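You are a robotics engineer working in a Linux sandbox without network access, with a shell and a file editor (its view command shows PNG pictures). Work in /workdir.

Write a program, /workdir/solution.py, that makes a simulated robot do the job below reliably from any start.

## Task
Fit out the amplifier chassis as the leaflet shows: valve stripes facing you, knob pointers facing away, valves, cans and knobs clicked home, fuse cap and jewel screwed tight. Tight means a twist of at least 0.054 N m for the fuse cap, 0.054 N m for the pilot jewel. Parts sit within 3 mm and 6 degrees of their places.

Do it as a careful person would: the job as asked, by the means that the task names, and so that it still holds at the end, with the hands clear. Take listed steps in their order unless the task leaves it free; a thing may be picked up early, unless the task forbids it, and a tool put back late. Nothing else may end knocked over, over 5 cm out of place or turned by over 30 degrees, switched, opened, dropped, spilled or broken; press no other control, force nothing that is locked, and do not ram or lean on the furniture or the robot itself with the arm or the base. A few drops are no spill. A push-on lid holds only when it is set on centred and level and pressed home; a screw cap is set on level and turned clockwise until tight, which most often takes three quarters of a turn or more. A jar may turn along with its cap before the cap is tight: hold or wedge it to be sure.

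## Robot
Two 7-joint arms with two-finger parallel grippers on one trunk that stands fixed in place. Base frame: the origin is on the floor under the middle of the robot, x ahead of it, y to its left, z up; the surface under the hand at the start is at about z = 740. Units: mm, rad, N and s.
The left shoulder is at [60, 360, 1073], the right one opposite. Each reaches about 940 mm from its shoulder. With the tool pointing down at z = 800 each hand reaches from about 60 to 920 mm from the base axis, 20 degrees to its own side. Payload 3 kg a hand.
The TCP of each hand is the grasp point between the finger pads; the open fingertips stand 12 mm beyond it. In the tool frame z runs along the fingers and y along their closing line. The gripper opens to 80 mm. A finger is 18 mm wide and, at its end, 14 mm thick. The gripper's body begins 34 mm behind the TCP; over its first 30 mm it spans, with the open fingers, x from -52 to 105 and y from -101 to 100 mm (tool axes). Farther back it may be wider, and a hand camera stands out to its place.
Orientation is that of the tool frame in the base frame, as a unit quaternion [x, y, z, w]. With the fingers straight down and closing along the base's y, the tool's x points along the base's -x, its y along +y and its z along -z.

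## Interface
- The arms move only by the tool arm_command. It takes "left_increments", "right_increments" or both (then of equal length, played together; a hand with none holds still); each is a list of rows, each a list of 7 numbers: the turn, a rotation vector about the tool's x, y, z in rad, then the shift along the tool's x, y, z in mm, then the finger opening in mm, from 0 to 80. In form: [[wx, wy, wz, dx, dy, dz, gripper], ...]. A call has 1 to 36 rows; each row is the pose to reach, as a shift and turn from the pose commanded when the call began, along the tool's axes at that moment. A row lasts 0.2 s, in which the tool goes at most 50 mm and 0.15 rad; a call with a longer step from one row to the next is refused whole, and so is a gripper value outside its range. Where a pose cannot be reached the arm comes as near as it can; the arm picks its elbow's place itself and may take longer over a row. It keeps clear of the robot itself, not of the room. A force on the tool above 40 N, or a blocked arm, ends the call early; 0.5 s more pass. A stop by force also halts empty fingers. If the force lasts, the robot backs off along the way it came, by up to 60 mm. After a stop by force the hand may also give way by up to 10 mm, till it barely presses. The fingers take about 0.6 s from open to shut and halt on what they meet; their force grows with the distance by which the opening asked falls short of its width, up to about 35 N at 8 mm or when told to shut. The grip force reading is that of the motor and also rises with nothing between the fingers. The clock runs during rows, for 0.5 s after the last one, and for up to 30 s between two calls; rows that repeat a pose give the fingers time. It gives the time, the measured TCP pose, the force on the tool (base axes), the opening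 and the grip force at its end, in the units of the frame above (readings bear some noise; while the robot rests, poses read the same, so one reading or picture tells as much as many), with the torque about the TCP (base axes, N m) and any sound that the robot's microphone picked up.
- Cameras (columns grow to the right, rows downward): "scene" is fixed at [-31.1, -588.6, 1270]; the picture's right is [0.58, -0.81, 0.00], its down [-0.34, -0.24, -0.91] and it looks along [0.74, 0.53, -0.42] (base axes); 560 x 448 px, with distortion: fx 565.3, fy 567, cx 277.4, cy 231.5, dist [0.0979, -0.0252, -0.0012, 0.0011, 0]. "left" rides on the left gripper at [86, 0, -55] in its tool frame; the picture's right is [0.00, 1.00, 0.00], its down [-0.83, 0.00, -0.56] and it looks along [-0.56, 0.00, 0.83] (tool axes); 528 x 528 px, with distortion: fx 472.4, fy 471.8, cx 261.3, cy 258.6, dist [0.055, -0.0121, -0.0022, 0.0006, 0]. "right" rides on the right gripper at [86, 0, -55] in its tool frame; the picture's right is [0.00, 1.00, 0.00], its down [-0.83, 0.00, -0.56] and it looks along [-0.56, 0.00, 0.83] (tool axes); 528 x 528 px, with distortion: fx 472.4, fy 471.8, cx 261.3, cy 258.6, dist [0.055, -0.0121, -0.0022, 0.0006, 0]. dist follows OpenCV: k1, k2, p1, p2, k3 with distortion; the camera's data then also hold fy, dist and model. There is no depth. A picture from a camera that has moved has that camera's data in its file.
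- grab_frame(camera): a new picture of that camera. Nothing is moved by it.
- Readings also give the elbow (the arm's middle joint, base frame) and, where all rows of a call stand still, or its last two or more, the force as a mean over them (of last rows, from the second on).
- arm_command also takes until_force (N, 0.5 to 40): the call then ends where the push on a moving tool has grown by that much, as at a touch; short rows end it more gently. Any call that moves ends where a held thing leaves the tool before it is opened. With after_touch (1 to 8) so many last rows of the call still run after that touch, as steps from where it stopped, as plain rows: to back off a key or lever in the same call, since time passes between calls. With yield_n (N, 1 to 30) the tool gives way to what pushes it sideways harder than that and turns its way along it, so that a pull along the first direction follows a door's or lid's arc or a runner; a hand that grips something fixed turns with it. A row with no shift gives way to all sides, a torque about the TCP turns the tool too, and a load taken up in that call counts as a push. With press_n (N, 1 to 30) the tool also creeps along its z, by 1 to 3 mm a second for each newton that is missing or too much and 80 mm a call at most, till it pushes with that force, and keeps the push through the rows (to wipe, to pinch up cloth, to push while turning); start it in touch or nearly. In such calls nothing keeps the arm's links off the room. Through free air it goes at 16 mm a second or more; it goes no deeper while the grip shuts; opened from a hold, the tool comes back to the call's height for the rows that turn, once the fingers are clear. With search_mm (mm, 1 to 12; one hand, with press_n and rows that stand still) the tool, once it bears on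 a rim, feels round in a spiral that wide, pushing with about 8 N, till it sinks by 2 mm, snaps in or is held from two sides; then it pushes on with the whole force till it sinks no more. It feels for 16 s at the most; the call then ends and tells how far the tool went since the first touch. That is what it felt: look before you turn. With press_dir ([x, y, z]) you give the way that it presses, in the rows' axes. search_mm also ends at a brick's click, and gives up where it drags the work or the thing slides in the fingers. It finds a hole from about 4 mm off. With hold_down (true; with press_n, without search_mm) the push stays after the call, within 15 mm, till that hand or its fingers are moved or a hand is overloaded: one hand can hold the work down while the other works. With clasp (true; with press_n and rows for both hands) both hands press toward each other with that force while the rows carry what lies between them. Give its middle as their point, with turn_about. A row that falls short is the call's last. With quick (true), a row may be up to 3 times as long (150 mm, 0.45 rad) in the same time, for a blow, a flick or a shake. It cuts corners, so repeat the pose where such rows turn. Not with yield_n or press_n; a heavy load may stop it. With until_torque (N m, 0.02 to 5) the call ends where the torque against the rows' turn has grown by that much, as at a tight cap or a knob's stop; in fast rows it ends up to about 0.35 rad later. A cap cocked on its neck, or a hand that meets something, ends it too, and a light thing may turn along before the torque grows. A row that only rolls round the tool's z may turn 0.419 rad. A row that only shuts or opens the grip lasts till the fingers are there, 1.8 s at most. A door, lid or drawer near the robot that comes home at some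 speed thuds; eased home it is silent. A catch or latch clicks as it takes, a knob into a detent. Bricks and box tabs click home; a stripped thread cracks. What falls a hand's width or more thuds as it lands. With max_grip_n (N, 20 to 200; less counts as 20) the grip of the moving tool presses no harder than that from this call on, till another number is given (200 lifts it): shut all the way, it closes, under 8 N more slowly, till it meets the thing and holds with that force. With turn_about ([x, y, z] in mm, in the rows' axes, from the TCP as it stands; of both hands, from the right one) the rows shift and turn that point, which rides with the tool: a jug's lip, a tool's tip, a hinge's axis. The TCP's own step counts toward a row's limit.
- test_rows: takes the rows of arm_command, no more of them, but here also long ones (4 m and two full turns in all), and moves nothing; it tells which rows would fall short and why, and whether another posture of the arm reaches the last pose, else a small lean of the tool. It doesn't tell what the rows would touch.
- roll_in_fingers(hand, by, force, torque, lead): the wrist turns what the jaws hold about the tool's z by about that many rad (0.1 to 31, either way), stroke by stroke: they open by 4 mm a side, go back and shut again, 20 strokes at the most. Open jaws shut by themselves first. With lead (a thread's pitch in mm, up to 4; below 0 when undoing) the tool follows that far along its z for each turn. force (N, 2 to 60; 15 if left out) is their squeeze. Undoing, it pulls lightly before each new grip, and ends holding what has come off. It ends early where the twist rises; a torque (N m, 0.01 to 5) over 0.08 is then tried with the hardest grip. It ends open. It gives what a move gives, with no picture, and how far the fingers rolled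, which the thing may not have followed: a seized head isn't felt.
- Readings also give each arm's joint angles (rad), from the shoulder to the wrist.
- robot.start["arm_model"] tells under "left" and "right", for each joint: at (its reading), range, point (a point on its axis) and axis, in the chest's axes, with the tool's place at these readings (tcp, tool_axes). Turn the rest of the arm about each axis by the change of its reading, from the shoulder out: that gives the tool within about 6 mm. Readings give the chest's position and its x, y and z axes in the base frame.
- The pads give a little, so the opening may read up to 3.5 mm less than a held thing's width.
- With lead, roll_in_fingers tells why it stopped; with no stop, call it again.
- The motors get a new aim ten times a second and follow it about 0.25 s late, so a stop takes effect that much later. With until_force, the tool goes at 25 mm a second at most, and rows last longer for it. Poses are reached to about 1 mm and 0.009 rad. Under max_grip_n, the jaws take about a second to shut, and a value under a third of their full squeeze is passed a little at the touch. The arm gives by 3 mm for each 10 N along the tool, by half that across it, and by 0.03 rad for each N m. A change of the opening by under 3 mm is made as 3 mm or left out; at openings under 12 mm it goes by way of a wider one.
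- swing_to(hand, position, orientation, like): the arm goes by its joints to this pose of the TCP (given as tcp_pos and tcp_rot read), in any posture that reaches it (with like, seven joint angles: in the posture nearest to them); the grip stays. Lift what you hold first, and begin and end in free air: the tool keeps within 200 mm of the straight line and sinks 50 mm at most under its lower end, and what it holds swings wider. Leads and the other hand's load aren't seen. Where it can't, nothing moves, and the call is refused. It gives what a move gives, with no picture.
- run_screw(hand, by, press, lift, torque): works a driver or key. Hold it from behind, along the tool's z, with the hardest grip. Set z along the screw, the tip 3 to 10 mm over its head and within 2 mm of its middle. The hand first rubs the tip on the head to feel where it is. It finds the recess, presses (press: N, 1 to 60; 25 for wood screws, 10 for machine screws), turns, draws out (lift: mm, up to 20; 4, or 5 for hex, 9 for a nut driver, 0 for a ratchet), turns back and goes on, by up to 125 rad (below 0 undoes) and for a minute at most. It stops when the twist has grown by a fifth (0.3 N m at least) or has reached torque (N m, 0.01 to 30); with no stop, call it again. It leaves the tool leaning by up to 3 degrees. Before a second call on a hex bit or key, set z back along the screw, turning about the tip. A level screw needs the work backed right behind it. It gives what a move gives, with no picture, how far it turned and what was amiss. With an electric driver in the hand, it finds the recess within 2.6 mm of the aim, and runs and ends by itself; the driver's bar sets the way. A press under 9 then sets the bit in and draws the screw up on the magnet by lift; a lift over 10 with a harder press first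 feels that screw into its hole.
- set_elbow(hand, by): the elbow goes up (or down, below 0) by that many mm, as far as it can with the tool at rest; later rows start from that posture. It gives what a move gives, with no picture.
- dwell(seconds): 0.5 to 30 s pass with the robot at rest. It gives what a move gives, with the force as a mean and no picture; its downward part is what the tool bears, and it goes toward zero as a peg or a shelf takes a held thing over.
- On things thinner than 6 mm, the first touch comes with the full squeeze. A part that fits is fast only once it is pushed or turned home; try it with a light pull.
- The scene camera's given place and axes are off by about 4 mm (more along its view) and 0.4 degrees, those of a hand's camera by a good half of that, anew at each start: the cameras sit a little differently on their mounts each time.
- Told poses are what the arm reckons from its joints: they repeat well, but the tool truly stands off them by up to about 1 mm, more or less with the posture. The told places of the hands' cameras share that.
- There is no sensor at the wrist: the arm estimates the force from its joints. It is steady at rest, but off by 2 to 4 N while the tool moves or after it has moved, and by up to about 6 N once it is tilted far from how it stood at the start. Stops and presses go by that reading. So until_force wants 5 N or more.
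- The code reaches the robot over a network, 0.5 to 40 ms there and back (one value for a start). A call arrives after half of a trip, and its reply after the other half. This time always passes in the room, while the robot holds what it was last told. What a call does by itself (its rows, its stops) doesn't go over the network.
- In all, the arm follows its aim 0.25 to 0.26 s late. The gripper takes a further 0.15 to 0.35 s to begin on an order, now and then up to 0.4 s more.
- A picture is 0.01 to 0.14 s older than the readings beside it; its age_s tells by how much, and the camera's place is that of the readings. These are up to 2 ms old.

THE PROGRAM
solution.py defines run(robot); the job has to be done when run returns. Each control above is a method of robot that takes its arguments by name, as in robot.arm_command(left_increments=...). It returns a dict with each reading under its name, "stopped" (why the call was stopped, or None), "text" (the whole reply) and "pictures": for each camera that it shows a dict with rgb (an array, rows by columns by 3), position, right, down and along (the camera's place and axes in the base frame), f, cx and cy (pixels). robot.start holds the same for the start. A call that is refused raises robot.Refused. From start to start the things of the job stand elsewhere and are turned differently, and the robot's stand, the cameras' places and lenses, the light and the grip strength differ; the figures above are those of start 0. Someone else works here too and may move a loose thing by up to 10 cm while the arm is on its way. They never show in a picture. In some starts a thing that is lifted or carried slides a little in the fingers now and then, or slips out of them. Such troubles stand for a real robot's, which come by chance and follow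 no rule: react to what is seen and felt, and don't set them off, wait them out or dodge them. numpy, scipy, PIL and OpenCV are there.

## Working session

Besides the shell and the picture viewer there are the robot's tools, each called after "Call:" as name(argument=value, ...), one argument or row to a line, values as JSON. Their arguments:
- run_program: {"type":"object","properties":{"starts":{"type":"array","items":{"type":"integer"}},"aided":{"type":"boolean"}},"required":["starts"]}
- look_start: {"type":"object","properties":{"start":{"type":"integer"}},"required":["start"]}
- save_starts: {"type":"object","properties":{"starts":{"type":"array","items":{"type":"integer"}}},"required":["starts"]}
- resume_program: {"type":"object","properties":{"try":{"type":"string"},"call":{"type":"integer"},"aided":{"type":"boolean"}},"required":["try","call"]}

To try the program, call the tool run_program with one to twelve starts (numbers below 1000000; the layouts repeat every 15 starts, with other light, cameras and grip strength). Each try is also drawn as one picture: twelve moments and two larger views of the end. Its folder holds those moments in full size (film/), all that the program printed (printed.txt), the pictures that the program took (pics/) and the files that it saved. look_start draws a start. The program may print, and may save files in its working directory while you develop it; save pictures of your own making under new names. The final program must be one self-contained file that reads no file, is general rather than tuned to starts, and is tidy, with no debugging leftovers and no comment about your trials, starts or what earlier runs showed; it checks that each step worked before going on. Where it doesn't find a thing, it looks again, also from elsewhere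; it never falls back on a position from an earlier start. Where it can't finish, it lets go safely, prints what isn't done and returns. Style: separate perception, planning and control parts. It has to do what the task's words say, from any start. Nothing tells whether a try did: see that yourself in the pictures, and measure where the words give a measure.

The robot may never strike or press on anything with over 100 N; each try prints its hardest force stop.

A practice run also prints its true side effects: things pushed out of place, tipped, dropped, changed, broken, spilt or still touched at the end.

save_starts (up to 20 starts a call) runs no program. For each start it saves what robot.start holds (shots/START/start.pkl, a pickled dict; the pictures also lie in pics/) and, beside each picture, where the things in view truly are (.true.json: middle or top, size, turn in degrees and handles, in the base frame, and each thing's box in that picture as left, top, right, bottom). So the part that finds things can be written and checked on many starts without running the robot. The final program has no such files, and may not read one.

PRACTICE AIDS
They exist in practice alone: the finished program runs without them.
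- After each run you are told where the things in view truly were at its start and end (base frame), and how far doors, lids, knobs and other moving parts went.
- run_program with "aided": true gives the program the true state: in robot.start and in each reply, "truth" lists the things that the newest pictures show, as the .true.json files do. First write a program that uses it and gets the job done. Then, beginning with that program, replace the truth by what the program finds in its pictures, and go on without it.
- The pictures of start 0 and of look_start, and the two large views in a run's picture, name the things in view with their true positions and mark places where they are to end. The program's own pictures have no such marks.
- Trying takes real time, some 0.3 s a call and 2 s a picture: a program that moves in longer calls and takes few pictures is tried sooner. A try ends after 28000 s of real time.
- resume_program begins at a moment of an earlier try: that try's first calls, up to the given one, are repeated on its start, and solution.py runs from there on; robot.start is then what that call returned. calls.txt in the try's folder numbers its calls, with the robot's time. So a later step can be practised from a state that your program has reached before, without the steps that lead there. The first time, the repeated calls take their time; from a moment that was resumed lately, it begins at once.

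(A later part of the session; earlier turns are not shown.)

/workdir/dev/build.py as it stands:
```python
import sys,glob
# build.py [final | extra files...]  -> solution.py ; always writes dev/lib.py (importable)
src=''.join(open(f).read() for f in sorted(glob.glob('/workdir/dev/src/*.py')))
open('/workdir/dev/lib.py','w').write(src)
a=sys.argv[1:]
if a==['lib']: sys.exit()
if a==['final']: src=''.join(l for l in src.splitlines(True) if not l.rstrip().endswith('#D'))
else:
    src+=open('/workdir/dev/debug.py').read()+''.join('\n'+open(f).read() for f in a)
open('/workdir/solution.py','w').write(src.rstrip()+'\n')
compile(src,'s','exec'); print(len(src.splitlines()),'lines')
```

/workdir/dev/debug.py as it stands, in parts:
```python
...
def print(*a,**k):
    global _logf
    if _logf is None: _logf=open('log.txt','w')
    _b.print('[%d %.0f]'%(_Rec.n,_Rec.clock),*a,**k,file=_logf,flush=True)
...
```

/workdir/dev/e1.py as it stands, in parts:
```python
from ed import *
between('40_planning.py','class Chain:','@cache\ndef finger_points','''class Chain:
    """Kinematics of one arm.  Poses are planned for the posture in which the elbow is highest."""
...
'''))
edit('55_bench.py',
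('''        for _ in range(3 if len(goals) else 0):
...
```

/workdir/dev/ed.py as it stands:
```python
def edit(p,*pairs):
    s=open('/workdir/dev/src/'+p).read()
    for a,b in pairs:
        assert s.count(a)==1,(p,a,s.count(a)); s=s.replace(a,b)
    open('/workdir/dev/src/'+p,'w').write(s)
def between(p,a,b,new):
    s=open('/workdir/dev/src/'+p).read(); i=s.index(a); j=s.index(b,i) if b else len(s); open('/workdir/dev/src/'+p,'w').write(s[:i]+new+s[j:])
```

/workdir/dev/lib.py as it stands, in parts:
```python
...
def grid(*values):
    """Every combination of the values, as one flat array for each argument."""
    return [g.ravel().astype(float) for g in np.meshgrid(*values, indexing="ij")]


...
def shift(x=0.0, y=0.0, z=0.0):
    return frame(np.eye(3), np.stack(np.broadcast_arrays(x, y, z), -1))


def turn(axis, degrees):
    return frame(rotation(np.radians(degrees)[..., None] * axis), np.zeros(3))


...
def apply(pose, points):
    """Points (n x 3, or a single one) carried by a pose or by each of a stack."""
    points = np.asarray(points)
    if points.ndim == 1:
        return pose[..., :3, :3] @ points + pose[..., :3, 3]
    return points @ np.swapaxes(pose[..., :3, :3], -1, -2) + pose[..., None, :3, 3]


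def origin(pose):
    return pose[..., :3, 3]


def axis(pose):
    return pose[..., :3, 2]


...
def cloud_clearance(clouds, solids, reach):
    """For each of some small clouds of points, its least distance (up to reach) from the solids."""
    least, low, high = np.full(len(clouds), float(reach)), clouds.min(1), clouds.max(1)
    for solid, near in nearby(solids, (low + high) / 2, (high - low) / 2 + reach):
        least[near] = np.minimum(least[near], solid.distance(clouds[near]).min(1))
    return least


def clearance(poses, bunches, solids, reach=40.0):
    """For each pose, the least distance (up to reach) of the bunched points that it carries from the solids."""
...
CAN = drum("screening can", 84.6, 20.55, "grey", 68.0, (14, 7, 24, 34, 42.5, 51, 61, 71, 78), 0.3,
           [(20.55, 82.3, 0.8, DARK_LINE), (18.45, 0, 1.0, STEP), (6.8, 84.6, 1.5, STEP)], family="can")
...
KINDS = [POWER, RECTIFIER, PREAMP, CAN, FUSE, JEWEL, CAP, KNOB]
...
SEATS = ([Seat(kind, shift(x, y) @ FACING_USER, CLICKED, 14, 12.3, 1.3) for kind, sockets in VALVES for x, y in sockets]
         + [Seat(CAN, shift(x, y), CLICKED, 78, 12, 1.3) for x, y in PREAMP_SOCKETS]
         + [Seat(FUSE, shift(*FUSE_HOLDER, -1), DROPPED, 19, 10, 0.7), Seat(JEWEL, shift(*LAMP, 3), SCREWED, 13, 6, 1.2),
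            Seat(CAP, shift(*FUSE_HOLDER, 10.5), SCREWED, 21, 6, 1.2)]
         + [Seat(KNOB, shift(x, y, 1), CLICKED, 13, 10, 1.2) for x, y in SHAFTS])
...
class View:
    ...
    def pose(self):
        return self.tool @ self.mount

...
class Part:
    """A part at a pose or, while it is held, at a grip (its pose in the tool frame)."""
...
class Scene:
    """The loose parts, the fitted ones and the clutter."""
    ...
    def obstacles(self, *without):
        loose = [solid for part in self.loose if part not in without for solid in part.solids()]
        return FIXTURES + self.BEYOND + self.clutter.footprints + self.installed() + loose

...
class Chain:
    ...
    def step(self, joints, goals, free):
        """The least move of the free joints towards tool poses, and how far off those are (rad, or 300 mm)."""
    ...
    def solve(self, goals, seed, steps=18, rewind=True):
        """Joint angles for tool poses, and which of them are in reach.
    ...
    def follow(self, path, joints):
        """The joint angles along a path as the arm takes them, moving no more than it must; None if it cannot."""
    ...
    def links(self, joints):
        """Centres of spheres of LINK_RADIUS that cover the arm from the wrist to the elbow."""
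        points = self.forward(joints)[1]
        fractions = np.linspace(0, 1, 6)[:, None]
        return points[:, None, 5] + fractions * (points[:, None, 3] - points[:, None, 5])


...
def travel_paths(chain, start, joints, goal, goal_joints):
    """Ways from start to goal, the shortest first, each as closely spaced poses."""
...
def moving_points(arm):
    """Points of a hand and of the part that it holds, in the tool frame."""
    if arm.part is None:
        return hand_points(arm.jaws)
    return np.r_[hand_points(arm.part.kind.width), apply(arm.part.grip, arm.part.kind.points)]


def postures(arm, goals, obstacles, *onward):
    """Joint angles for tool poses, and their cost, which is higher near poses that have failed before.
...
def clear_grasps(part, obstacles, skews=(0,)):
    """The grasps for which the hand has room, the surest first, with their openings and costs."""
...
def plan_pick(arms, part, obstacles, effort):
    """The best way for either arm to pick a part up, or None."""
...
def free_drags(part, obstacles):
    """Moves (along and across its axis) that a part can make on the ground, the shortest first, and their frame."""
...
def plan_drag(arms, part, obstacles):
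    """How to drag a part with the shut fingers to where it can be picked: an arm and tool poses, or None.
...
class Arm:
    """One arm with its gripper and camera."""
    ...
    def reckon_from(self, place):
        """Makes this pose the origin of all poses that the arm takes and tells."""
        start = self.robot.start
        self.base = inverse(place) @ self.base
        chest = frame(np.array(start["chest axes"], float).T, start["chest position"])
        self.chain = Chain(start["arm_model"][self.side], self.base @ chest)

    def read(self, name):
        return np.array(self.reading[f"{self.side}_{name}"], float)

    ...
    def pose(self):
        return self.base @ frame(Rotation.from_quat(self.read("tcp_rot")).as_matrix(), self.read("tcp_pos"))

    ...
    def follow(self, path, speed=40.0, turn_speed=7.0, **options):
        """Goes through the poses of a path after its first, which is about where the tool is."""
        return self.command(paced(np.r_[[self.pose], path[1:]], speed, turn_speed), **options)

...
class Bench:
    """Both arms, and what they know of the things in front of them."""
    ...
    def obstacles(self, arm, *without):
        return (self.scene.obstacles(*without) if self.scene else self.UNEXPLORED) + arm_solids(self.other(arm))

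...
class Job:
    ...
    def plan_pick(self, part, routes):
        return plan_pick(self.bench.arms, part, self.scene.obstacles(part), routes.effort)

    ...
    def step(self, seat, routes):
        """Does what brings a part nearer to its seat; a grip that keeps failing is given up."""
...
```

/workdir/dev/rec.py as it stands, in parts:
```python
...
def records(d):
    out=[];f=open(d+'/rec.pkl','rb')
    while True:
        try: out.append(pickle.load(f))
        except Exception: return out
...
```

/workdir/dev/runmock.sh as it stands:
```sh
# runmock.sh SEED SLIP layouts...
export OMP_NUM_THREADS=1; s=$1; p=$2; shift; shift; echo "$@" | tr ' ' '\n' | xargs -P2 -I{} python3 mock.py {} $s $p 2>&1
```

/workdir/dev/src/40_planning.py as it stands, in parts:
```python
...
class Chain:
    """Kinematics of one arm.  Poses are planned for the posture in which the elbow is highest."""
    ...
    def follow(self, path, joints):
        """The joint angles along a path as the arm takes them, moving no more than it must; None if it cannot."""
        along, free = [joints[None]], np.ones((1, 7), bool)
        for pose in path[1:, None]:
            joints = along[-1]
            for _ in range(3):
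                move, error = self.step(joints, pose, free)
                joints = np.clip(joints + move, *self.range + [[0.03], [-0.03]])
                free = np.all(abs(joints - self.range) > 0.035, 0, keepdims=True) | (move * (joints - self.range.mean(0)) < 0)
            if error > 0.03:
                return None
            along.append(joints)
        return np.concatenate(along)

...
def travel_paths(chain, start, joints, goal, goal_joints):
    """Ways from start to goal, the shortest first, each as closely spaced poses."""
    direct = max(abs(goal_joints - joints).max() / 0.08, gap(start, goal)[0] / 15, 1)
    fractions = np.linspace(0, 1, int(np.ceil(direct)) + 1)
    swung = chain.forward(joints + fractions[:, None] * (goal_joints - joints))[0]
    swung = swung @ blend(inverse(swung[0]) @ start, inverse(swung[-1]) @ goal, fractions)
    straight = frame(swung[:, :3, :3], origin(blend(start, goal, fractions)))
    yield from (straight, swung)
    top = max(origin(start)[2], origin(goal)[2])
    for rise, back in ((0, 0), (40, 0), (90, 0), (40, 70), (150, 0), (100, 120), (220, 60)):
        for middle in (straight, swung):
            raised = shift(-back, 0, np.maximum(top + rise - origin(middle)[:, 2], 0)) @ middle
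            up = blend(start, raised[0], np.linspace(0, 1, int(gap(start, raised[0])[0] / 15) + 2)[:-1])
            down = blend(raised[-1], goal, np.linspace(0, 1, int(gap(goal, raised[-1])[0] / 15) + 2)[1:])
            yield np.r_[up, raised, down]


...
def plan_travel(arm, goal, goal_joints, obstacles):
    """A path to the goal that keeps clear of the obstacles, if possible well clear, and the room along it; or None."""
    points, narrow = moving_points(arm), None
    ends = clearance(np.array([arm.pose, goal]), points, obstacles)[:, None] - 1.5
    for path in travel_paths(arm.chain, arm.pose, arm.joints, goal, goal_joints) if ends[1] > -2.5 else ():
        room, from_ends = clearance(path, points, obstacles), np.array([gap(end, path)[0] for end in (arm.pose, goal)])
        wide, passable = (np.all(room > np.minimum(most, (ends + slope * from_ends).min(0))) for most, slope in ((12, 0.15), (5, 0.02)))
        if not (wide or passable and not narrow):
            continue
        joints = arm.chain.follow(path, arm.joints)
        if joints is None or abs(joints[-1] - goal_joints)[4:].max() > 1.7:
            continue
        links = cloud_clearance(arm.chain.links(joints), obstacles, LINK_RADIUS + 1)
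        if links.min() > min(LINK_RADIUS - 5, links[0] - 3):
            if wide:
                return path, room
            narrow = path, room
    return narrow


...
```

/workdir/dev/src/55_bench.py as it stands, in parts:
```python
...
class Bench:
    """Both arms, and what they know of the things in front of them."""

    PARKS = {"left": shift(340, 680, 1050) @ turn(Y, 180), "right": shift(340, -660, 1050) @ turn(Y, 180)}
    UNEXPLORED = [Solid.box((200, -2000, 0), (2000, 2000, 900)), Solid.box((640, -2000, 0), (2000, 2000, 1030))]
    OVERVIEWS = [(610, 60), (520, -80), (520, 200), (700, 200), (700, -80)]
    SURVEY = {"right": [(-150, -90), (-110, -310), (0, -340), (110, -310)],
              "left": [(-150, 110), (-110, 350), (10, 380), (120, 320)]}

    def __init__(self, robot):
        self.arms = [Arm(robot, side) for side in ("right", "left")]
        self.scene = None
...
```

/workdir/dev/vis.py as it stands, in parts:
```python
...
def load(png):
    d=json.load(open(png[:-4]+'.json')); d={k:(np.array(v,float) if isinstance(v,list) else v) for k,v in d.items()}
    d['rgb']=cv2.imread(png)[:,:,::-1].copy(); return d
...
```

```bash
cd /workdir/dev && sed -n '/^\[698 /,$p' ../tmp/mock_1_3.txt | cut -c1-200 | uniq | head -70
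```

```text
[698 1192] SEATED pointer knob at (-72, 97) agree 0.50 off [-0.2  0.1 -0.3] tilt 0.0 yaw -0.2
[698 1192] ===== pointer knob at (-72, 39)
[700 1199] elbow right rise 8 off [0.16, -0.0, -0.15, -0.0, -0.07, 0.0, 0.06] moved [0.0, 0.0]
[703 1210] elbow left rise 32 off [-2.53, -1.77, 2.49, 0.2, 1.46, -0.42, -0.99] moved [0.0, 0.0]
[705 1211] elbow left rise 32 off [-2.53, -1.77, 2.49, 0.2, 1.46, -0.42, -0.99] moved [0.0, 0.0]
[705 1211] detour left
[706 1213] elbow left rise 32 off [-2.53, -1.77, 2.49, 0.2, 1.46, -0.42, -0.99] moved [0.0, 0.0]
[709 1224] elbow left rise 41 off [-0.19, -0.01, 0.18, -0.0, 0.07, 0.0, -0.06] moved [0.0, 0.0]
[711 1233] elbow left rise 35 off [-0.06, 0.0, 0.09, -0.0, -0.1, 0.0, 0.05] moved [0.0, 0.0]
[712 1233] PICK ('left', 's13 p44 r24', np.float64(36.3), 'cost 6.3 effort 2.0')
[713 1235] pointer knob at (-72, 39): the left arm has no way to go
[715 1240] elbow left rise 30 off [0.05, 0.0, -0.07, -0.0, 0.04, -0.03, 0.01] moved [0.0, 0.0]
[718 1245] elbow left rise 13 off [-0.06, 0.0, 0.09, 0.0, -0.09, -0.0, 0.04] moved [0.0, 0.0]
[719 1245] PICK ('left', 's15 p-62 r-154', np.float64(36.3), 'cost 6.4 effort 2.0')
[720 1246] detour left
[722 1254] elbow left rise 17 off [0.22, -0.01, -0.21, -0.0, -0.09, 0.0, 0.07] moved [0.0, 0.0]
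[722 1254] pointer knob at (-72, 39): the left arm has no way to go
[726 1271] elbow left rise 136 off [-2.96, -1.78, 2.82, -0.37, 0.2, 0.25, -0.03] moved [0.0, 0.0]
[727 1271] PICK ('left', 's14 p-52 r-155', np.float64(36.3), 'cost 7.5 effort 2.0')
[729 1273] elbow left rise 51 off [-2.94, -1.82, 2.82, -0.29, 0.28, 0.19, -0.1] moved [0.0, 0.0]
[729 1273] pointer knob at (-72, 39): the left arm has no way to go
[730 1274] elbow left rise 51 off [-2.94, -1.82, 2.82, -0.29, 0.28, 0.19, -0.1] moved [0.0, 0.0]
[732 1281] elbow left rise 53 off [0.39, 0.43, 2.2, -1.32, 1.6, 0.66, -1.0] moved [0.0, 0.0]
[734 1283] elbow left rise 69 off [-2.89, -1.78, 2.82, -0.0, 0.18, -0.17, 0.01] moved [0.0, 0.0]
[734 1288]    !! out of reach left [-1.73, -0.85, 2.83, 1.67, -0.78, -0.03, -0.95]
[735 1288] travel short left [11. 33.] [-1.73, -0.85, 2.83, 1.67, -0.78, -0.03, -0.95]
[735 1288] detour left
[739 1306] elbow left rise 33 off [-0.05, 0.0, 0.07, 0.0, -0.07, -0.0, 0.03] moved [0.0, 0.0]
[740 1306] PICK ('left', 's12 p90 r25', np.float64(36.3), 'cost 7.5 effort 4.5')
[743 1308] track agree 0.50 colour 0.30 moved [-0.3  0.5  0.1]
[745 1311] descent short 0.0
[746 1312] take left pointer knob opening 21.3
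[748 1314] grip left 1 agree 0.50 moved [0.1 0.  0.2] 1.4 deg s12 p91 r25
[750 1321] elbow left rise 9 off [0.04, 0.0, -0.07, -0.0, 0.07, 0.0, -0.03] moved [0.0, 0.0]
[751 1321] grip left 1 agree 0.50 moved [-0.  0. -0.] 0.5 deg s12 p91 r25
[758 1337] elbow left rise 72 off [0.2, -0.01, -0.2, -0.0, -0.08, 0.0, 0.06] moved [0.0, 0.0]
[762 1346] PICK ('right', 's15 p-62 r-157', np.float64(36.3), 'cost 6.0 effort 2.0')
[765 1353] track agree 0.50 colour 0.30 moved [ 0.2 -0.2  0.2]
[767 1356] descent short 0.0
[768 1357] take right pointer knob opening 21.3
[770 1359] grip right 1 agree 0.50 moved [-0.8 -0.1  0.4] 1.6 deg s15 p-64 r-157
[772 1366] grip right 1 agree 0.50 moved [ 0.6  0.2 -0.3] 0.3 deg s15 p-63 r-155
[781 1382] PICK ('right', 's13 p-12 r-15', np.float64(36.3), 'cost 1.4 effort 0.0')
[784 1384] track agree 0.50 colour 0.30 moved [-0.3 -0.1  0.3]
[786 1387] descent short 0.0
[787 1389] take right pointer knob opening 21.3
[789 1390] grip right 1 agree 0.50 moved [ 0.  -0.1  0.1] 0.4 deg s13 p-12 r-15
[792 1400] grip right 1 agree 0.50 moved [-0.2 -0.  -0.2] 0.0 deg s13 p-12 r-15
[795 1404] touch at 7.0 nudge (0, 0) [0. 0. 0.]
[796 1407]    pressing [0. 0. 0.] [0.0, 0.0, 0.0]
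[797 1408] pressed 0 to -0.0 ['heard: snap'] [0. 0. 0.]
[800 1412] SEATED pointer knob at (-72, 39) agree 0.50 off [-0.1  0.3  0.3] tilt 0.0 yaw 1.1
[800 1412] ===== pointer knob at (-72, -19)
[803 1426] elbow left rise 27 off [-0.1, 0.0, 0.15, 0.01, -0.16, -0.05, 0.06] moved [0.0, 0.0]
[806 1433] PICK ('right', 's6 p-90 r84', np.float64(36.3), 'cost 11.4 effort 4.5')
[809 1444] elbow left rise 10 off [0.2, -0.01, -0.19, -0.0, -0.08, 0.0, 0.06] moved [0.0, 0.0]
[812 1449] track agree 0.50 colour 0.30 moved [ 0.2 -0.2  0.3]
[814 1452] descent short 0.0
[815 1453] take right pointer knob opening 21.3
[817 1455] grip right 1 agree 0.50 moved [-0.1  0.3  0.3] 0.6 deg s6 p-89 r84
[817 1455] detour right
[817 1455] pointer knob at (-72, -19): the right arm has no way to go
[817 1455] detour right
[817 1455] pointer knob at (-72, -19): the right arm has no way to go
[817 1455] detour right
[817 1455] pointer knob at (-72, -19): the right arm has no way to go
[817 1455] detour right
[817 1455] pointer knob at (-72, -19): the right arm has no way to go
[817 1455] detour right
[817 1455] pointer knob at (-72, -19): the right arm has no way to go
```

```bash
cd /workdir/dev && cat > /tmp/dbg.py <<'EOF'
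def GU(job,seat):
    b=job.bench; arm=job.holder
    pickle.dump(dict(j=arm.joints,pose=arm.pose,grip=arm.part.grip),open('/workdir/tmp/stuck.pkl','wb'))
    print(arm.side,np.round(arm.joints,2).tolist(),arm.pose.round(2).tolist()); print(arm.chain.range.round(2).tolist())
    ob=b.obstacles(arm); yaws,rises=grid((0,-45,45,-90,90),(0,60)); goals=shift(z=rises)@arm.base@b.PARKS[arm.side]@turn(Z,yaws)
    J,e=postures(arm,goals,ob); print(e)
    for i in np.argsort(e)[:3]:
        pts=moving_points(arm); ends=clearance(np.array([arm.pose,goals[i]]),pts,ob); print('goal',np.round(J[i],2).tolist(),ends)
        for path in travel_paths(arm.chain,arm.pose,arm.joints,goals[i],J[i]):
            room=clearance(path,pts,ob); jj=arm.chain.follow(path,arm.joints)
            print(len(path),'room %.1f at %d'%(room.min(),room.argmin()),None if jj is None else (np.round(jj[-1],2).tolist(),cloud_clearance(arm.chain.links(jj),ob,80).min().round()))
lib.GIVE_UP=GU
EOF
EXEC="exec(open('/tmp/dbg.py').read())" OMP_NUM_THREADS=1 python3 mock.py 1 3 0.05 | cut -c1-200 | head -45
```

```text
right [0.18, -0.05, -0.09, 3.01, 1.51, 0.03, -0.07] [[-0.24, 0.96, 0.17, -170.32], [0.97, 0.24, 0.06, -397.61], [0.01, 0.17, -0.98, 24.75], [0.0, 0.0, 0.0, 1.0]]
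[[-2.86, -1.73, -2.86, 0.1, -2.86, -0.58, -3.65], [2.86, 1.73, 2.86, 3.04, 2.86, 3.12, 2.08]]
[0.4 0.4 0.4 0.4 0.4 0.4 0.6 0.6 0.4 0.4]
goal [-0.82, -0.45, 0.0, 2.43, -0.0, 1.16, -0.82] [40. 40.]
26 room 40.0 at 0 None
26 room 40.0 at 0 None
46 room 40.0 at 0 None
46 room 40.0 at 0 None
51 room 40.0 at 0 None
51 room 40.0 at 0 None
58 room 40.0 at 0 None
58 room 40.0 at 0 None
54 room 40.0 at 0 None
54 room 40.0 at 0 None
65 room 40.0 at 0 None
65 room 40.0 at 0 None
64 room 40.0 at 0 None
64 room 40.0 at 0 None
76 room 40.0 at 0 None
76 room 40.0 at 0 None
goal [-0.82, -0.45, 0.0, 2.43, -0.0, 1.16, -0.03] [40. 40.]
26 room 40.0 at 0 None
26 room 40.0 at 0 None
46 room 40.0 at 0 None
46 room 40.0 at 0 None
51 room 40.0 at 0 None
51 room 40.0 at 0 None
58 room 40.0 at 0 None
58 room 40.0 at 0 None
54 room 40.0 at 0 None
54 room 40.0 at 0 None
65 room 40.0 at 0 None
65 room 40.0 at 0 None
64 room 40.0 at 0 None
64 room 40.0 at 0 None
76 room 40.0 at 0 None
76 room 40.0 at 0 None
goal [-0.82, -0.45, 0.0, 2.43, -0.0, 1.16, -1.61] [40. 40.]
26 room 40.0 at 0 None
26 room 39.6 at 2 None
46 room 40.0 at 0 None
46 room 40.0 at 0 None
51 room 40.0 at 0 None
51 room 40.0 at 0 None
58 room 40.0 at 0 None
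```

```bash
cd /workdir/dev && cat > t_stuck.py <<'EOF'
from lib import *; from rec import records; import pickle,types
np.set_printoptions(precision=2,suppress=True,linewidth=200)
S=pickle.load(open('/workdir/tmp/stuck.pkl','rb')); C=pickle.load(open('/workdir/tmp/set1.pkl','rb'))['left']['C']
r=types.SimpleNamespace(start=records('/workdir/runs/008_start1')[0][2]); a=Arm(r,'right'); a.reckon_from(C); ch=a.chain
goal=a.base@Bench.PARKS['right']; gj=ch.solve(goal[None],ch.home)[0][0]
print('nominal here',ch.solve(S['pose'][None],S['j']))
for k,path in enumerate(travel_paths(ch,S['pose'],S['j'],goal,gj)):
    if k>2: break
    j=S['j'][None]; free=np.ones((1,7),bool); print('path',k)
    for pose in path[1:12,None]:
        for _ in range(3):
            move,error=ch.step(j,pose,free); j=np.clip(j+move,*ch.range+[[0.03],[-0.03]])
            free=np.all(abs(j-ch.range)>0.035,0,keepdims=True)|(move*(j-ch.range.mean(0))<0)
        print(j[0],error.round(3))
EOF
python3 t_stuck.py
```

```text
nominal here (array([[ 0.07, -0.12,  0.  ,  2.99,  1.23,  0.04,  0.19]]), array([False]))
path 0
[-0.34 -0.09  0.36  3.01  1.5   0.11 -0.19] [0.06]
[-0.82 -0.17  0.76  3.01  1.47  0.25 -0.28] [0.05]
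[-1.39 -0.78  1.33  3.01  1.58  0.93 -0.34] [0.15]
[-1.49 -0.91  1.33  3.01  1.57  1.1  -0.43] [0.03]
[-1.54 -0.99  1.3   3.01  1.55  1.21 -0.54] [0.01]
[-1.53 -0.91  1.2   3.01  1.48  1.16 -0.63] [0.01]
[-1.23 -0.56  0.79  3.01  1.2   0.81 -0.62] [0.03]
[-0.89 -0.47  0.36  3.01  0.95  0.68 -0.57] [0.01]
[-0.59 -0.46 -0.04  3.01  0.69  0.61 -0.49] [0.]
[-0.27 -0.53 -0.47  3.01  0.31  0.56 -0.32] [0.01]
[-0.13 -0.62 -0.71  3.01  0.01  0.57 -0.19] [0.03]
path 1
[ 0.04 -0.09  0.01  3.01  1.34  0.08 -0.01] [0.01]
[ 0.19 -0.13 -0.2   3.01  1.17  0.11  0.04] [0.01]
[ 0.58 -0.18 -0.68  3.01  0.94  0.08  0.11] [0.01]
[ 0.7  -0.24 -0.89  3.01  0.66  0.08  0.22] [0.]
[ 0.74 -0.31 -1.07  3.01  0.22  0.09  0.44] [0.01]
[ 0.74 -0.38 -1.21  3.01 -0.19  0.1   0.63] [0.03]
[ 0.62 -0.36 -0.96  3.01  0.31  0.12  0.21] [0.07]
[ 0.65 -0.43 -1.15  3.01 -0.19  0.14  0.48] [0.11]
[ 0.5  -0.39 -0.88  3.01  0.31  0.16  0.06] [0.14]
[ 0.55 -0.48 -1.09  3.01 -0.19  0.18  0.33] [0.18]
[ 0.38 -0.42 -0.79  3.01  0.31  0.21 -0.08] [0.21]
path 2
[-0.77 -0.11  0.88  3.01  1.51  0.14 -0.03] [0.14]
[-1.19 -0.36  1.31  3.01  1.43  0.39  0.1 ] [0.19]
[-1.37 -0.86  1.55  3.01  1.64  0.88  0.01] [0.16]
[-1.18 -0.6   1.22  3.01  1.28  0.66  0.19] [0.2]
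[-1.34 -1.7   1.48  3.01  1.65  1.8   0.16] [0.07]
[-1.31 -1.7   1.35  3.01  1.52  1.73  0.19] [0.06]
[-1.31 -1.7   1.28  3.01  1.46  1.73  0.19] [0.04]
[-1.31 -1.7   1.22  3.01  1.4   1.74  0.19] [0.03]
[-1.3  -1.7   1.15  3.01  1.34  1.74  0.2 ] [0.01]
[-1.29 -1.7   1.09  3.01  1.29  1.74  0.2 ] [0.]
[-1.28 -1.7   1.03  3.01  1.24  1.74  0.21] [0.02]
```

```bash
cd /workdir/dev && PYTHONPATH=. python3 - <<'EOF'
from ed import *
between('40_planning.py','        along, free = [joints[None]]','            if error > 0.03:','''        along, (low, high) = [joints[None]], self.range + [[0.03], [-0.03]]
        for pose in path[1:, None]:
            joints = along[-1]
            for _ in range(3):
                move, error = self.step(joints, pose, np.ones(7))
                free = (joints + move > low) & (joints + move < high)
                joints = np.clip(joints + (move if free.all() else self.step(joints, pose, free)[0]), low, high)
''')
edit('40_planning.py',('(150, 0), (100, 120), (220, 60)):','(150, 0), (100, 120), (40, -80), (220, 60), (120, -100)):'),
('if joints is None or abs(joints[-1] - goal_joints)[4:].max() > 1.7:\n            continue',
 'if joints is None or abs(joints[-1] - goal_joints)[4:].max() > 1.7 or abs(joints[-1, Chain.SWIVEL]) > max(1.3, abs(joints[0, Chain.SWIVEL])):\n            continue'))
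edit('55_bench.py',('shift(340, 680, 1050)','shift(380, 560, 1170)'),('shift(340, -660, 1050)','shift(380, -500, 1170)'))
EOF
python3 build.py lib; python3 - <<'EOF'
exec(open('/workdir/dev/t_stuck.py').read().split('for k,path')[0])
print(gj)
for path in travel_paths(ch,S['pose'],S['j'],goal,gj):
    j=ch.follow(path,S['j']); print(None if j is None else j[-1])
from rec import records
import glob
for d in sorted(glob.glob('/workdir/runs/013_start*')):
    J=np.array([[r[s+'_joint angles'] for s in ('left','right')] for n,k,r in records(d) if 'left_joint angles' in r])
    print(d[-3:],abs(J[...,2]).max(0))
EOF
```

```text
nominal here (array([[ 0.07, -0.12,  0.  ,  2.99,  1.23,  0.04,  0.19]]), array([False]))
[-0.41 -0.67  0.    2.44 -0.    1.37 -0.41]
None
[-0.29 -0.67 -0.1   2.44 -0.06  1.37 -0.35]
None
None
None
None
None
None
None
None
None
None
None
None
None
None
None
None
None
None
103 [0.75 1.06]
104 [0.69 0.52]
106 [0.44 0.76]
107 [0.6  0.75]
108 [0.56 0.44]
109 [0.66 1.02]
```

```bash
cd /workdir/dev && bash runmock.sh 3 0.05 1 3 10 5; grep -c "no way\|detour" ../tmp/mock_{1,3,10,5}_3.txt; python3 build.py
```

```text
3 3 seated 16/16 sim 1586 cpu 109 calls 925 pics 213 elbows 21 MB 162 {'slide': 3, 'SLIP OUT': 1, 'drop': 1}
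10 3 seated 16/16 sim 1573 cpu 125 calls 889 pics 202 elbows 22 MB 161 {'slide': 3}
5 3 seated 16/16 sim 1597 cpu 99 calls 889 pics 190 elbows 39 MB 162 {'slide': 1}
1 3 seated 8/16 sim 1436 cpu 467 calls 595 pics 199 elbows 17 MB 161 {'SLIP OUT': 1, 'drop': 1, 'GAVE UP': 1}
../tmp/mock_1_3.txt:0
../tmp/mock_3_3.txt:0
../tmp/mock_10_3.txt:0
../tmp/mock_5_3.txt:0
2543 lines
```

```bash
cd /workdir/dev && grep -B6 -A8 "SLIP OUT" ../tmp/mock_1_3.txt | cut -c1-200
```

```text
[376 644] take left screening can opening 40.1
[378 645] grip left 1 agree 0.50 moved [0.1 0.2 0.6] 2.1 deg s34 p92 r103
[378 645] visits ['s68 p0 r90', 's68 p0 r120', 's68 p0 r-90']
[383 655] grip left 2 agree 0.50 moved [ 0.1 -0.1 -0.2] 0.4 deg s34 p92 r103
[386 660] take right screening can opening 40.1
[391 668] grip right 1 agree 0.50 moved [ 0.  -0.3 -0.1] 0.7 deg s68 p-1 r90
[391 673]    !! SLIP OUT screening can [-114.1   10.    98.2]
[391 673]    !! drop screening can -109.74284457558204
[392 673] screening can at (-10, 140): the screening can left the right hand
[403 689] elbow left rise 50 off [-0.22, -0.01, 0.21, -0.0, 0.06, 0.02, -0.05] moved [0.0, 0.0]
[412 699] elbow left rise 10 off [0.09, -0.0, -0.07, -0.0, -0.04, 0.0, 0.04] moved [0.0, 0.0]
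[416 708] PICK ('right', 's34 p-90 r-68', np.float64(55.1), 'cost 3.1 effort 1.2')
[419 716] track agree 0.50 colour 0.30 moved [-0.3  0.1 -0.1]
[421 719] descent short 0.0
[422 721] take right screening can opening 40.1
```

```bash
cd /workdir/dev && sed -n '/^\[422 721/,$p' ../tmp/mock_1_3.txt | grep -v elbow | cut -c1-200 | head -40
```

```text
[422 721] take right screening can opening 40.1
[424 722] grip right 1 agree 0.50 moved [-0.8  0.  -0.4] 2.9 deg s35 p-87 r-68
[424 722] visits ['s68 p0 r150', 's68 p-90 r90', 's68 p-90 r135']
[429 737] grip right 2 agree 0.50 moved [ 0.5 -0.1  0.6] 0.1 deg s34 p-87 r-68
[432 742] take left screening can opening 40.1
[437 750] grip left 1 agree 0.50 moved [ 0.8  0.  -0.2] 0.6 deg s68 p-1 r150
[439 753] grip left 1 agree 0.50 moved [0.1 0.5 0.1] 0.5 deg s68 p-0 r150
[442 761] touch at 7.0 nudge (0, 0) [0. 0. 0.]
[443 764]    pressing [0. 0. 0.] [0.0, 0.0, 0.0]
[444 765] pressed 0 to -0.0 ['heard: snap'] [0. 0. 0.]
[447 768] SEATED screening can at (-10, 140) agree 0.50 off [ 0.  -0.1 -0.3] tilt 0.0 yaw 0.0
[447 768] ===== screening can at (-10, 60)
[453 783] PICK None
[453 783] DRAG None
[453 783] screening can at (-10, 60): the screening can cannot be got at
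[457 803] PICK None
[457 803] DRAG None
[457 803] screening can at (-10, 60): the screening can cannot be got at
[461 821] PICK None
[461 821] DRAG None
[461 821] screening can at (-10, 60): the screening can cannot be got at
[465 841] PICK None
[465 841] DRAG None
[465 841] screening can at (-10, 60): the screening can cannot be got at
[469 859] PICK None
[469 859] DRAG None
[469 859] screening can at (-10, 60): the screening can cannot be got at
[473 880] PICK None
[473 880] DRAG None
[473 880] screening can at (-10, 60): the screening can cannot be got at
[477 901] PICK None
[477 901] DRAG None
[477 901] screening can at (-10, 60): the screening can cannot be got at
[481 922] PICK None
[481 922] DRAG None
[481 922] screening can at (-10, 60): the screening can cannot be got at
[485 939] PICK None
[485 939] DRAG None
[485 939] screening can at (-10, 60): the screening can cannot be got at
[489 958] PICK None
```

```bash
cd /workdir/dev && python3 - <<'EOF'
import pickle,numpy as np
from lib import *
np.set_printoptions(precision=2,suppress=True)
for n,p,*_ in pickle.load(open('/workdir/tmp/det1.pkl','rb')): print(n,apply(p,Z*42).round(),axis(p))
EOF
grep -B3 -A3 "take.*can" ../tmp/mock_1_3.txt | grep "PICK\|DRAG"; grep "PICK" ../tmp/mock_1_3.txt | head -12; cat t_drag.py 2>/dev/null | head -20; ls
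```

```text
preamp valve [222. 317. -38.] [ 0.33 -0.95 -0.04]
screening can [  88. -259.  -32.] [ 0.42 -0.91 -0.01]
power valve [107. 295. -37.] [ 0.94 -0.35  0.01]
rectifier valve [ 97. 398. -48.] [-1.    0.08 -0.  ]
power valve [-123.  211.  -36.] [ 0.09 -1.   -0.01]
power valve [-147.   23.  -37.] [-0.    1.    0.01]
preamp valve [ 42. 255. -10.] [0.   0.01 1.  ]
screening can [-163. -271.  -32.] [ 0.95 -0.3   0.07]
power valve [115. 255. -10.] [-0. -0.  1.]
pilot jewel [  74. -308.  -11.] [ 0. -0.  1.]
fuse cap [ -29. -265.  -11.] [-0. -0.  1.]
pointer knob [  72. -353.  -11.] [-0. -0.  1.]
pointer knob [-179. -348.  -42.] [-0.99 -0.13 -0.02]
pointer knob [ 200. -350.  -11.] [-0. -0.  1.]
pointer knob [-184. -364.  -55.] [-0.43  0.9  -0.03]
mains fuse [  29. -245.  -11.] [-0.  0.  1.]
[369 627] PICK ('left', 's34 p90 r103', np.float64(55.1), 'cost 2.6 effort 1.1')
[416 708] PICK ('right', 's34 p-90 r-68', np.float64(55.1), 'cost 3.1 effort 1.2')
[56 98] PICK ('right', 's38 p-105 r0', np.float64(46.8), 'cost 2.7 effort 1.1')
[96 168] PICK ('left', 's87 p0 r-75', np.float64(46.8), 'cost 3.8 effort 2.1')
[177 297] PICK ('right', 's59 p-90 r-176', np.float64(46.8), 'cost 5.1 effort 1.1')
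[213 358] PICK ('left', 's32 p75 r170', np.float64(46.8), 'cost 4.5 effort 1.1')
[254 418] PICK ('left', 's73 p-90 r161', np.float64(46.8), 'cost 5.2 effort 2.1')
[304 512] PICK ('left', 's18 p90 r-180', np.float64(45.64), 'cost 2.6 effort 1.1')
[345 584] PICK ('left', 's63 p0 r-30', np.float64(45.64), 'cost 1.7 effort 0.3')
[369 627] PICK ('left', 's34 p90 r103', np.float64(55.1), 'cost 2.6 effort 1.1')
[416 708] PICK ('right', 's34 p-90 r-68', np.float64(55.1), 'cost 3.1 effort 1.2')
[453 783] PICK None
[457 803] PICK None
[461 821] PICK None
base0.py
build.py
calls.py
debug.py
ds.py
e1.py
ed.py
exp1.py
exp2.py
exp3.py
exp4.py
hb.py
layouts.py
lg.sh
lib.py
mkset.py
mlog.sh
mock.py
mont.py
names.py
rec.py
rundet.sh
runmock.sh
rv.py
sl.sh
src
state.py
t_cal.py
t_cal2.py
t_cal3.py
t_cal4.py
t_cal5.py
t_clut.py
t_clut2.py
t_col.py
t_dbg.py
t_det.py
t_ev.py
t_geo.py
t_hand.py
t_hand2.py
t_hand3.py
t_hb.py
t_hb2.py
t_hb3.py
t_hb4.py
t_ik.py
t_jw.py
t_k.py
t_k2.py
t_k3.py
t_kg.py
t_kn.py
t_kn2.py
t_label.py
t_mem.py
t_mk.py
t_model.py
t_model2.py
t_mos.py
t_plan.py
t_press.py
t_ref.py
t_room.py
t_seat.py
t_sect.py
t_show.py
t_slip.py
t_strip.py
t_strip2.py
t_strip3.py
t_stuck.py
t_touch.py
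t_tp.py
t_two.py
t_unwrap.py
t_why.py
vis.py
wire.py
```

```bash
cd /workdir/dev && cat > t_hard.py <<'EOF'
# pick feasibility of every part in the order of the leaflet, under pose noise
from lib import *; from rec import records; import pickle,types,sys,time
np.set_printoptions(precision=1,suppress=True,linewidth=200)
KN={k.name:k for k in KINDS}
def setup(st):
    C=pickle.load(open(f'/workdir/tmp/set{st}.pkl','rb'))['left']['C']; r=types.SimpleNamespace(start=records(f'/workdir/runs/008_start{st}')[0][2])
    arms=[Arm(r,s) for s in ('right','left')]
    for a in arms: a.reckon_from(C)
    sc=Scene(); sc.clutter=pickle.load(open(f'/workdir/tmp/clut{st}.pkl','rb')); sc.loose=[Part(KN[n],p) for n,p,*_ in pickle.load(open(f'/workdir/tmp/det{st}.pkl','rb'))]
    return arms,sc
if __name__=='__main__':
    arms,sc=setup(1); sc.fitted={s:Part(s.kind,s.pose) for s in SEATS[:8]}; sc.loose=[p for p in sc.loose if p.kind.family!='valve']
    for p in sc.loose:
        if p.kind is CAN:
            ob=sc.obstacles(p); g=clear_grasps(p,ob); g2=clear_grasps(p,ob,(0,-12,12)); print(p.middle,len(g[0]),g[2][:4],len(g2[0]),g2[2][:4])
            t=time.time(); pk=plan_pick(arms,p,ob,lambda *a:0); print(pk and pk.cost); m,ab=free_drags(p,ob); print(len(m),[x[:2].round().tolist() for x in m]); d=plan_drag(arms,p,ob); print(d and (origin(d[1]),origin(d[2])),time.time()-t)
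EOF
python3 t_hard.py; grep -h "PICK" ../tmp/mock_1_2.txt | sed -n 8,12p
```

```text
[  88.  -258.9  -32.3] 181 [1.2 1.2 1.2 1.2] 536 [1.2 1.2 1.2 1.2]
1.5406256886383247
60 [[12.0, 0.0], [-12.0, 0.0], [12.0, -1.0], [12.0, 1.0], [-12.0, 1.0], [-12.0, -1.0], [12.0, -3.0], [12.0, 3.0], [-12.0, 3.0], [-12.0, -3.0], [10.0, -6.0], [10.0, 6.0], [-10.0, 6.0], [-10.0, -6.0], [6.0, 10.0], [-6.0, 10.0], [0.0, 12.0], [20.0, 0.0], [-20.0, 0.0], [20.0, -2.0], [20.0, 2.0], [-20.0, -2.0], [19.0, -5.0], [19.0, 5.0], [-19.0, -5.0], [17.0, 10.0], [-17.0, -10.0], [10.0, 17.0], [-10.0, 17.0], [32.0, 0.0], [0.0, 20.0], [32.0, -4.0], [32.0, 4.0], [31.0, 8.0], [28.0, 16.0], [44.0, 0.0], [44.0, -5.0], [44.0, 5.0], [43.0, 11.0], [16.0, 28.0], [0.0, 32.0], [38.0, 22.0], [60.0, 0.0], [60.0, -7.0], [60.0, 7.0], [58.0, 16.0], [22.0, 38.0], [0.0, 44.0], [52.0, 30.0], [80.0, 0.0], [79.0, 10.0], [77.0, 21.0], [30.0, 52.0], [69.0, 40.0], [0.0, 60.0], [104.0, 0.0], [103.0, 13.0], [100.0, 27.0], [40.0, 69.0], [52.0, 90.0]]
(array([  88. , -258.9,    0.2]), array([  93. , -269.8,    0.2])) 0.64809250831604
[-162.9 -270.6  -32.3] 1054 [1.1 1.1 1.1 1.1] 3095 [1.1 1.1 1.1 1.1]
1.2424261278176398
58 [[12.0, 0.0], [12.0, -1.0], [12.0, 1.0], [12.0, -3.0], [12.0, 3.0], [10.0, -6.0], [10.0, 6.0], [6.0, -10.0], [6.0, 10.0], [0.0, 12.0], [20.0, 0.0], [20.0, -2.0], [20.0, 2.0], [19.0, -5.0], [19.0, 5.0], [17.0, -10.0], [17.0, 10.0], [10.0, -17.0], [10.0, 17.0], [32.0, 0.0], [0.0, 20.0], [32.0, -4.0], [32.0, 4.0], [31.0, -8.0], [31.0, 8.0], [28.0, -16.0], [28.0, 16.0], [44.0, 0.0], [44.0, -5.0], [44.0, 5.0], [43.0, -11.0], [43.0, 11.0], [16.0, -28.0], [16.0, 28.0], [0.0, 32.0], [38.0, -22.0], [38.0, 22.0], [60.0, 0.0], [60.0, -7.0], [60.0, 7.0], [58.0, -16.0], [58.0, 16.0], [22.0, 38.0], [0.0, 44.0], [52.0, -30.0], [52.0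, 30.0], [80.0, 0.0], [79.0, -10.0], [79.0, 10.0], [77.0, -21.0], [30.0, 52.0], [69.0, 40.0], [0.0, 60.0], [104.0, 0.0], [103.0, -13.0], [103.0, 13.0], [100.0, -27.0], [40.0, 69.0]]
(array([-162.9, -270.6,    0.2]), array([-151.4, -274.3,    0.2])) 0.6848781108856201
[362 643] PICK ('left', 's14 p-90 r-77', np.float64(55.1), 'cost 2.7 effort 1.1')
[401 718] PICK ('right', 's42 p-90 r-69', np.float64(55.1), 'cost 3.0 effort 1.3')
[437 788] PICK ('right', 's30 p0 r150', np.float64(20.0), 'cost 1.4 effort 0.0')
[457 820] PICK ('right', 's12 p0 r-150', np.float64(33.7), 'cost 1.3 effort 0.0')
[531 951] PICK ('right', 's23 p0 r-150', np.float64(34.3), 'cost 1.3 effort 0.0')
```

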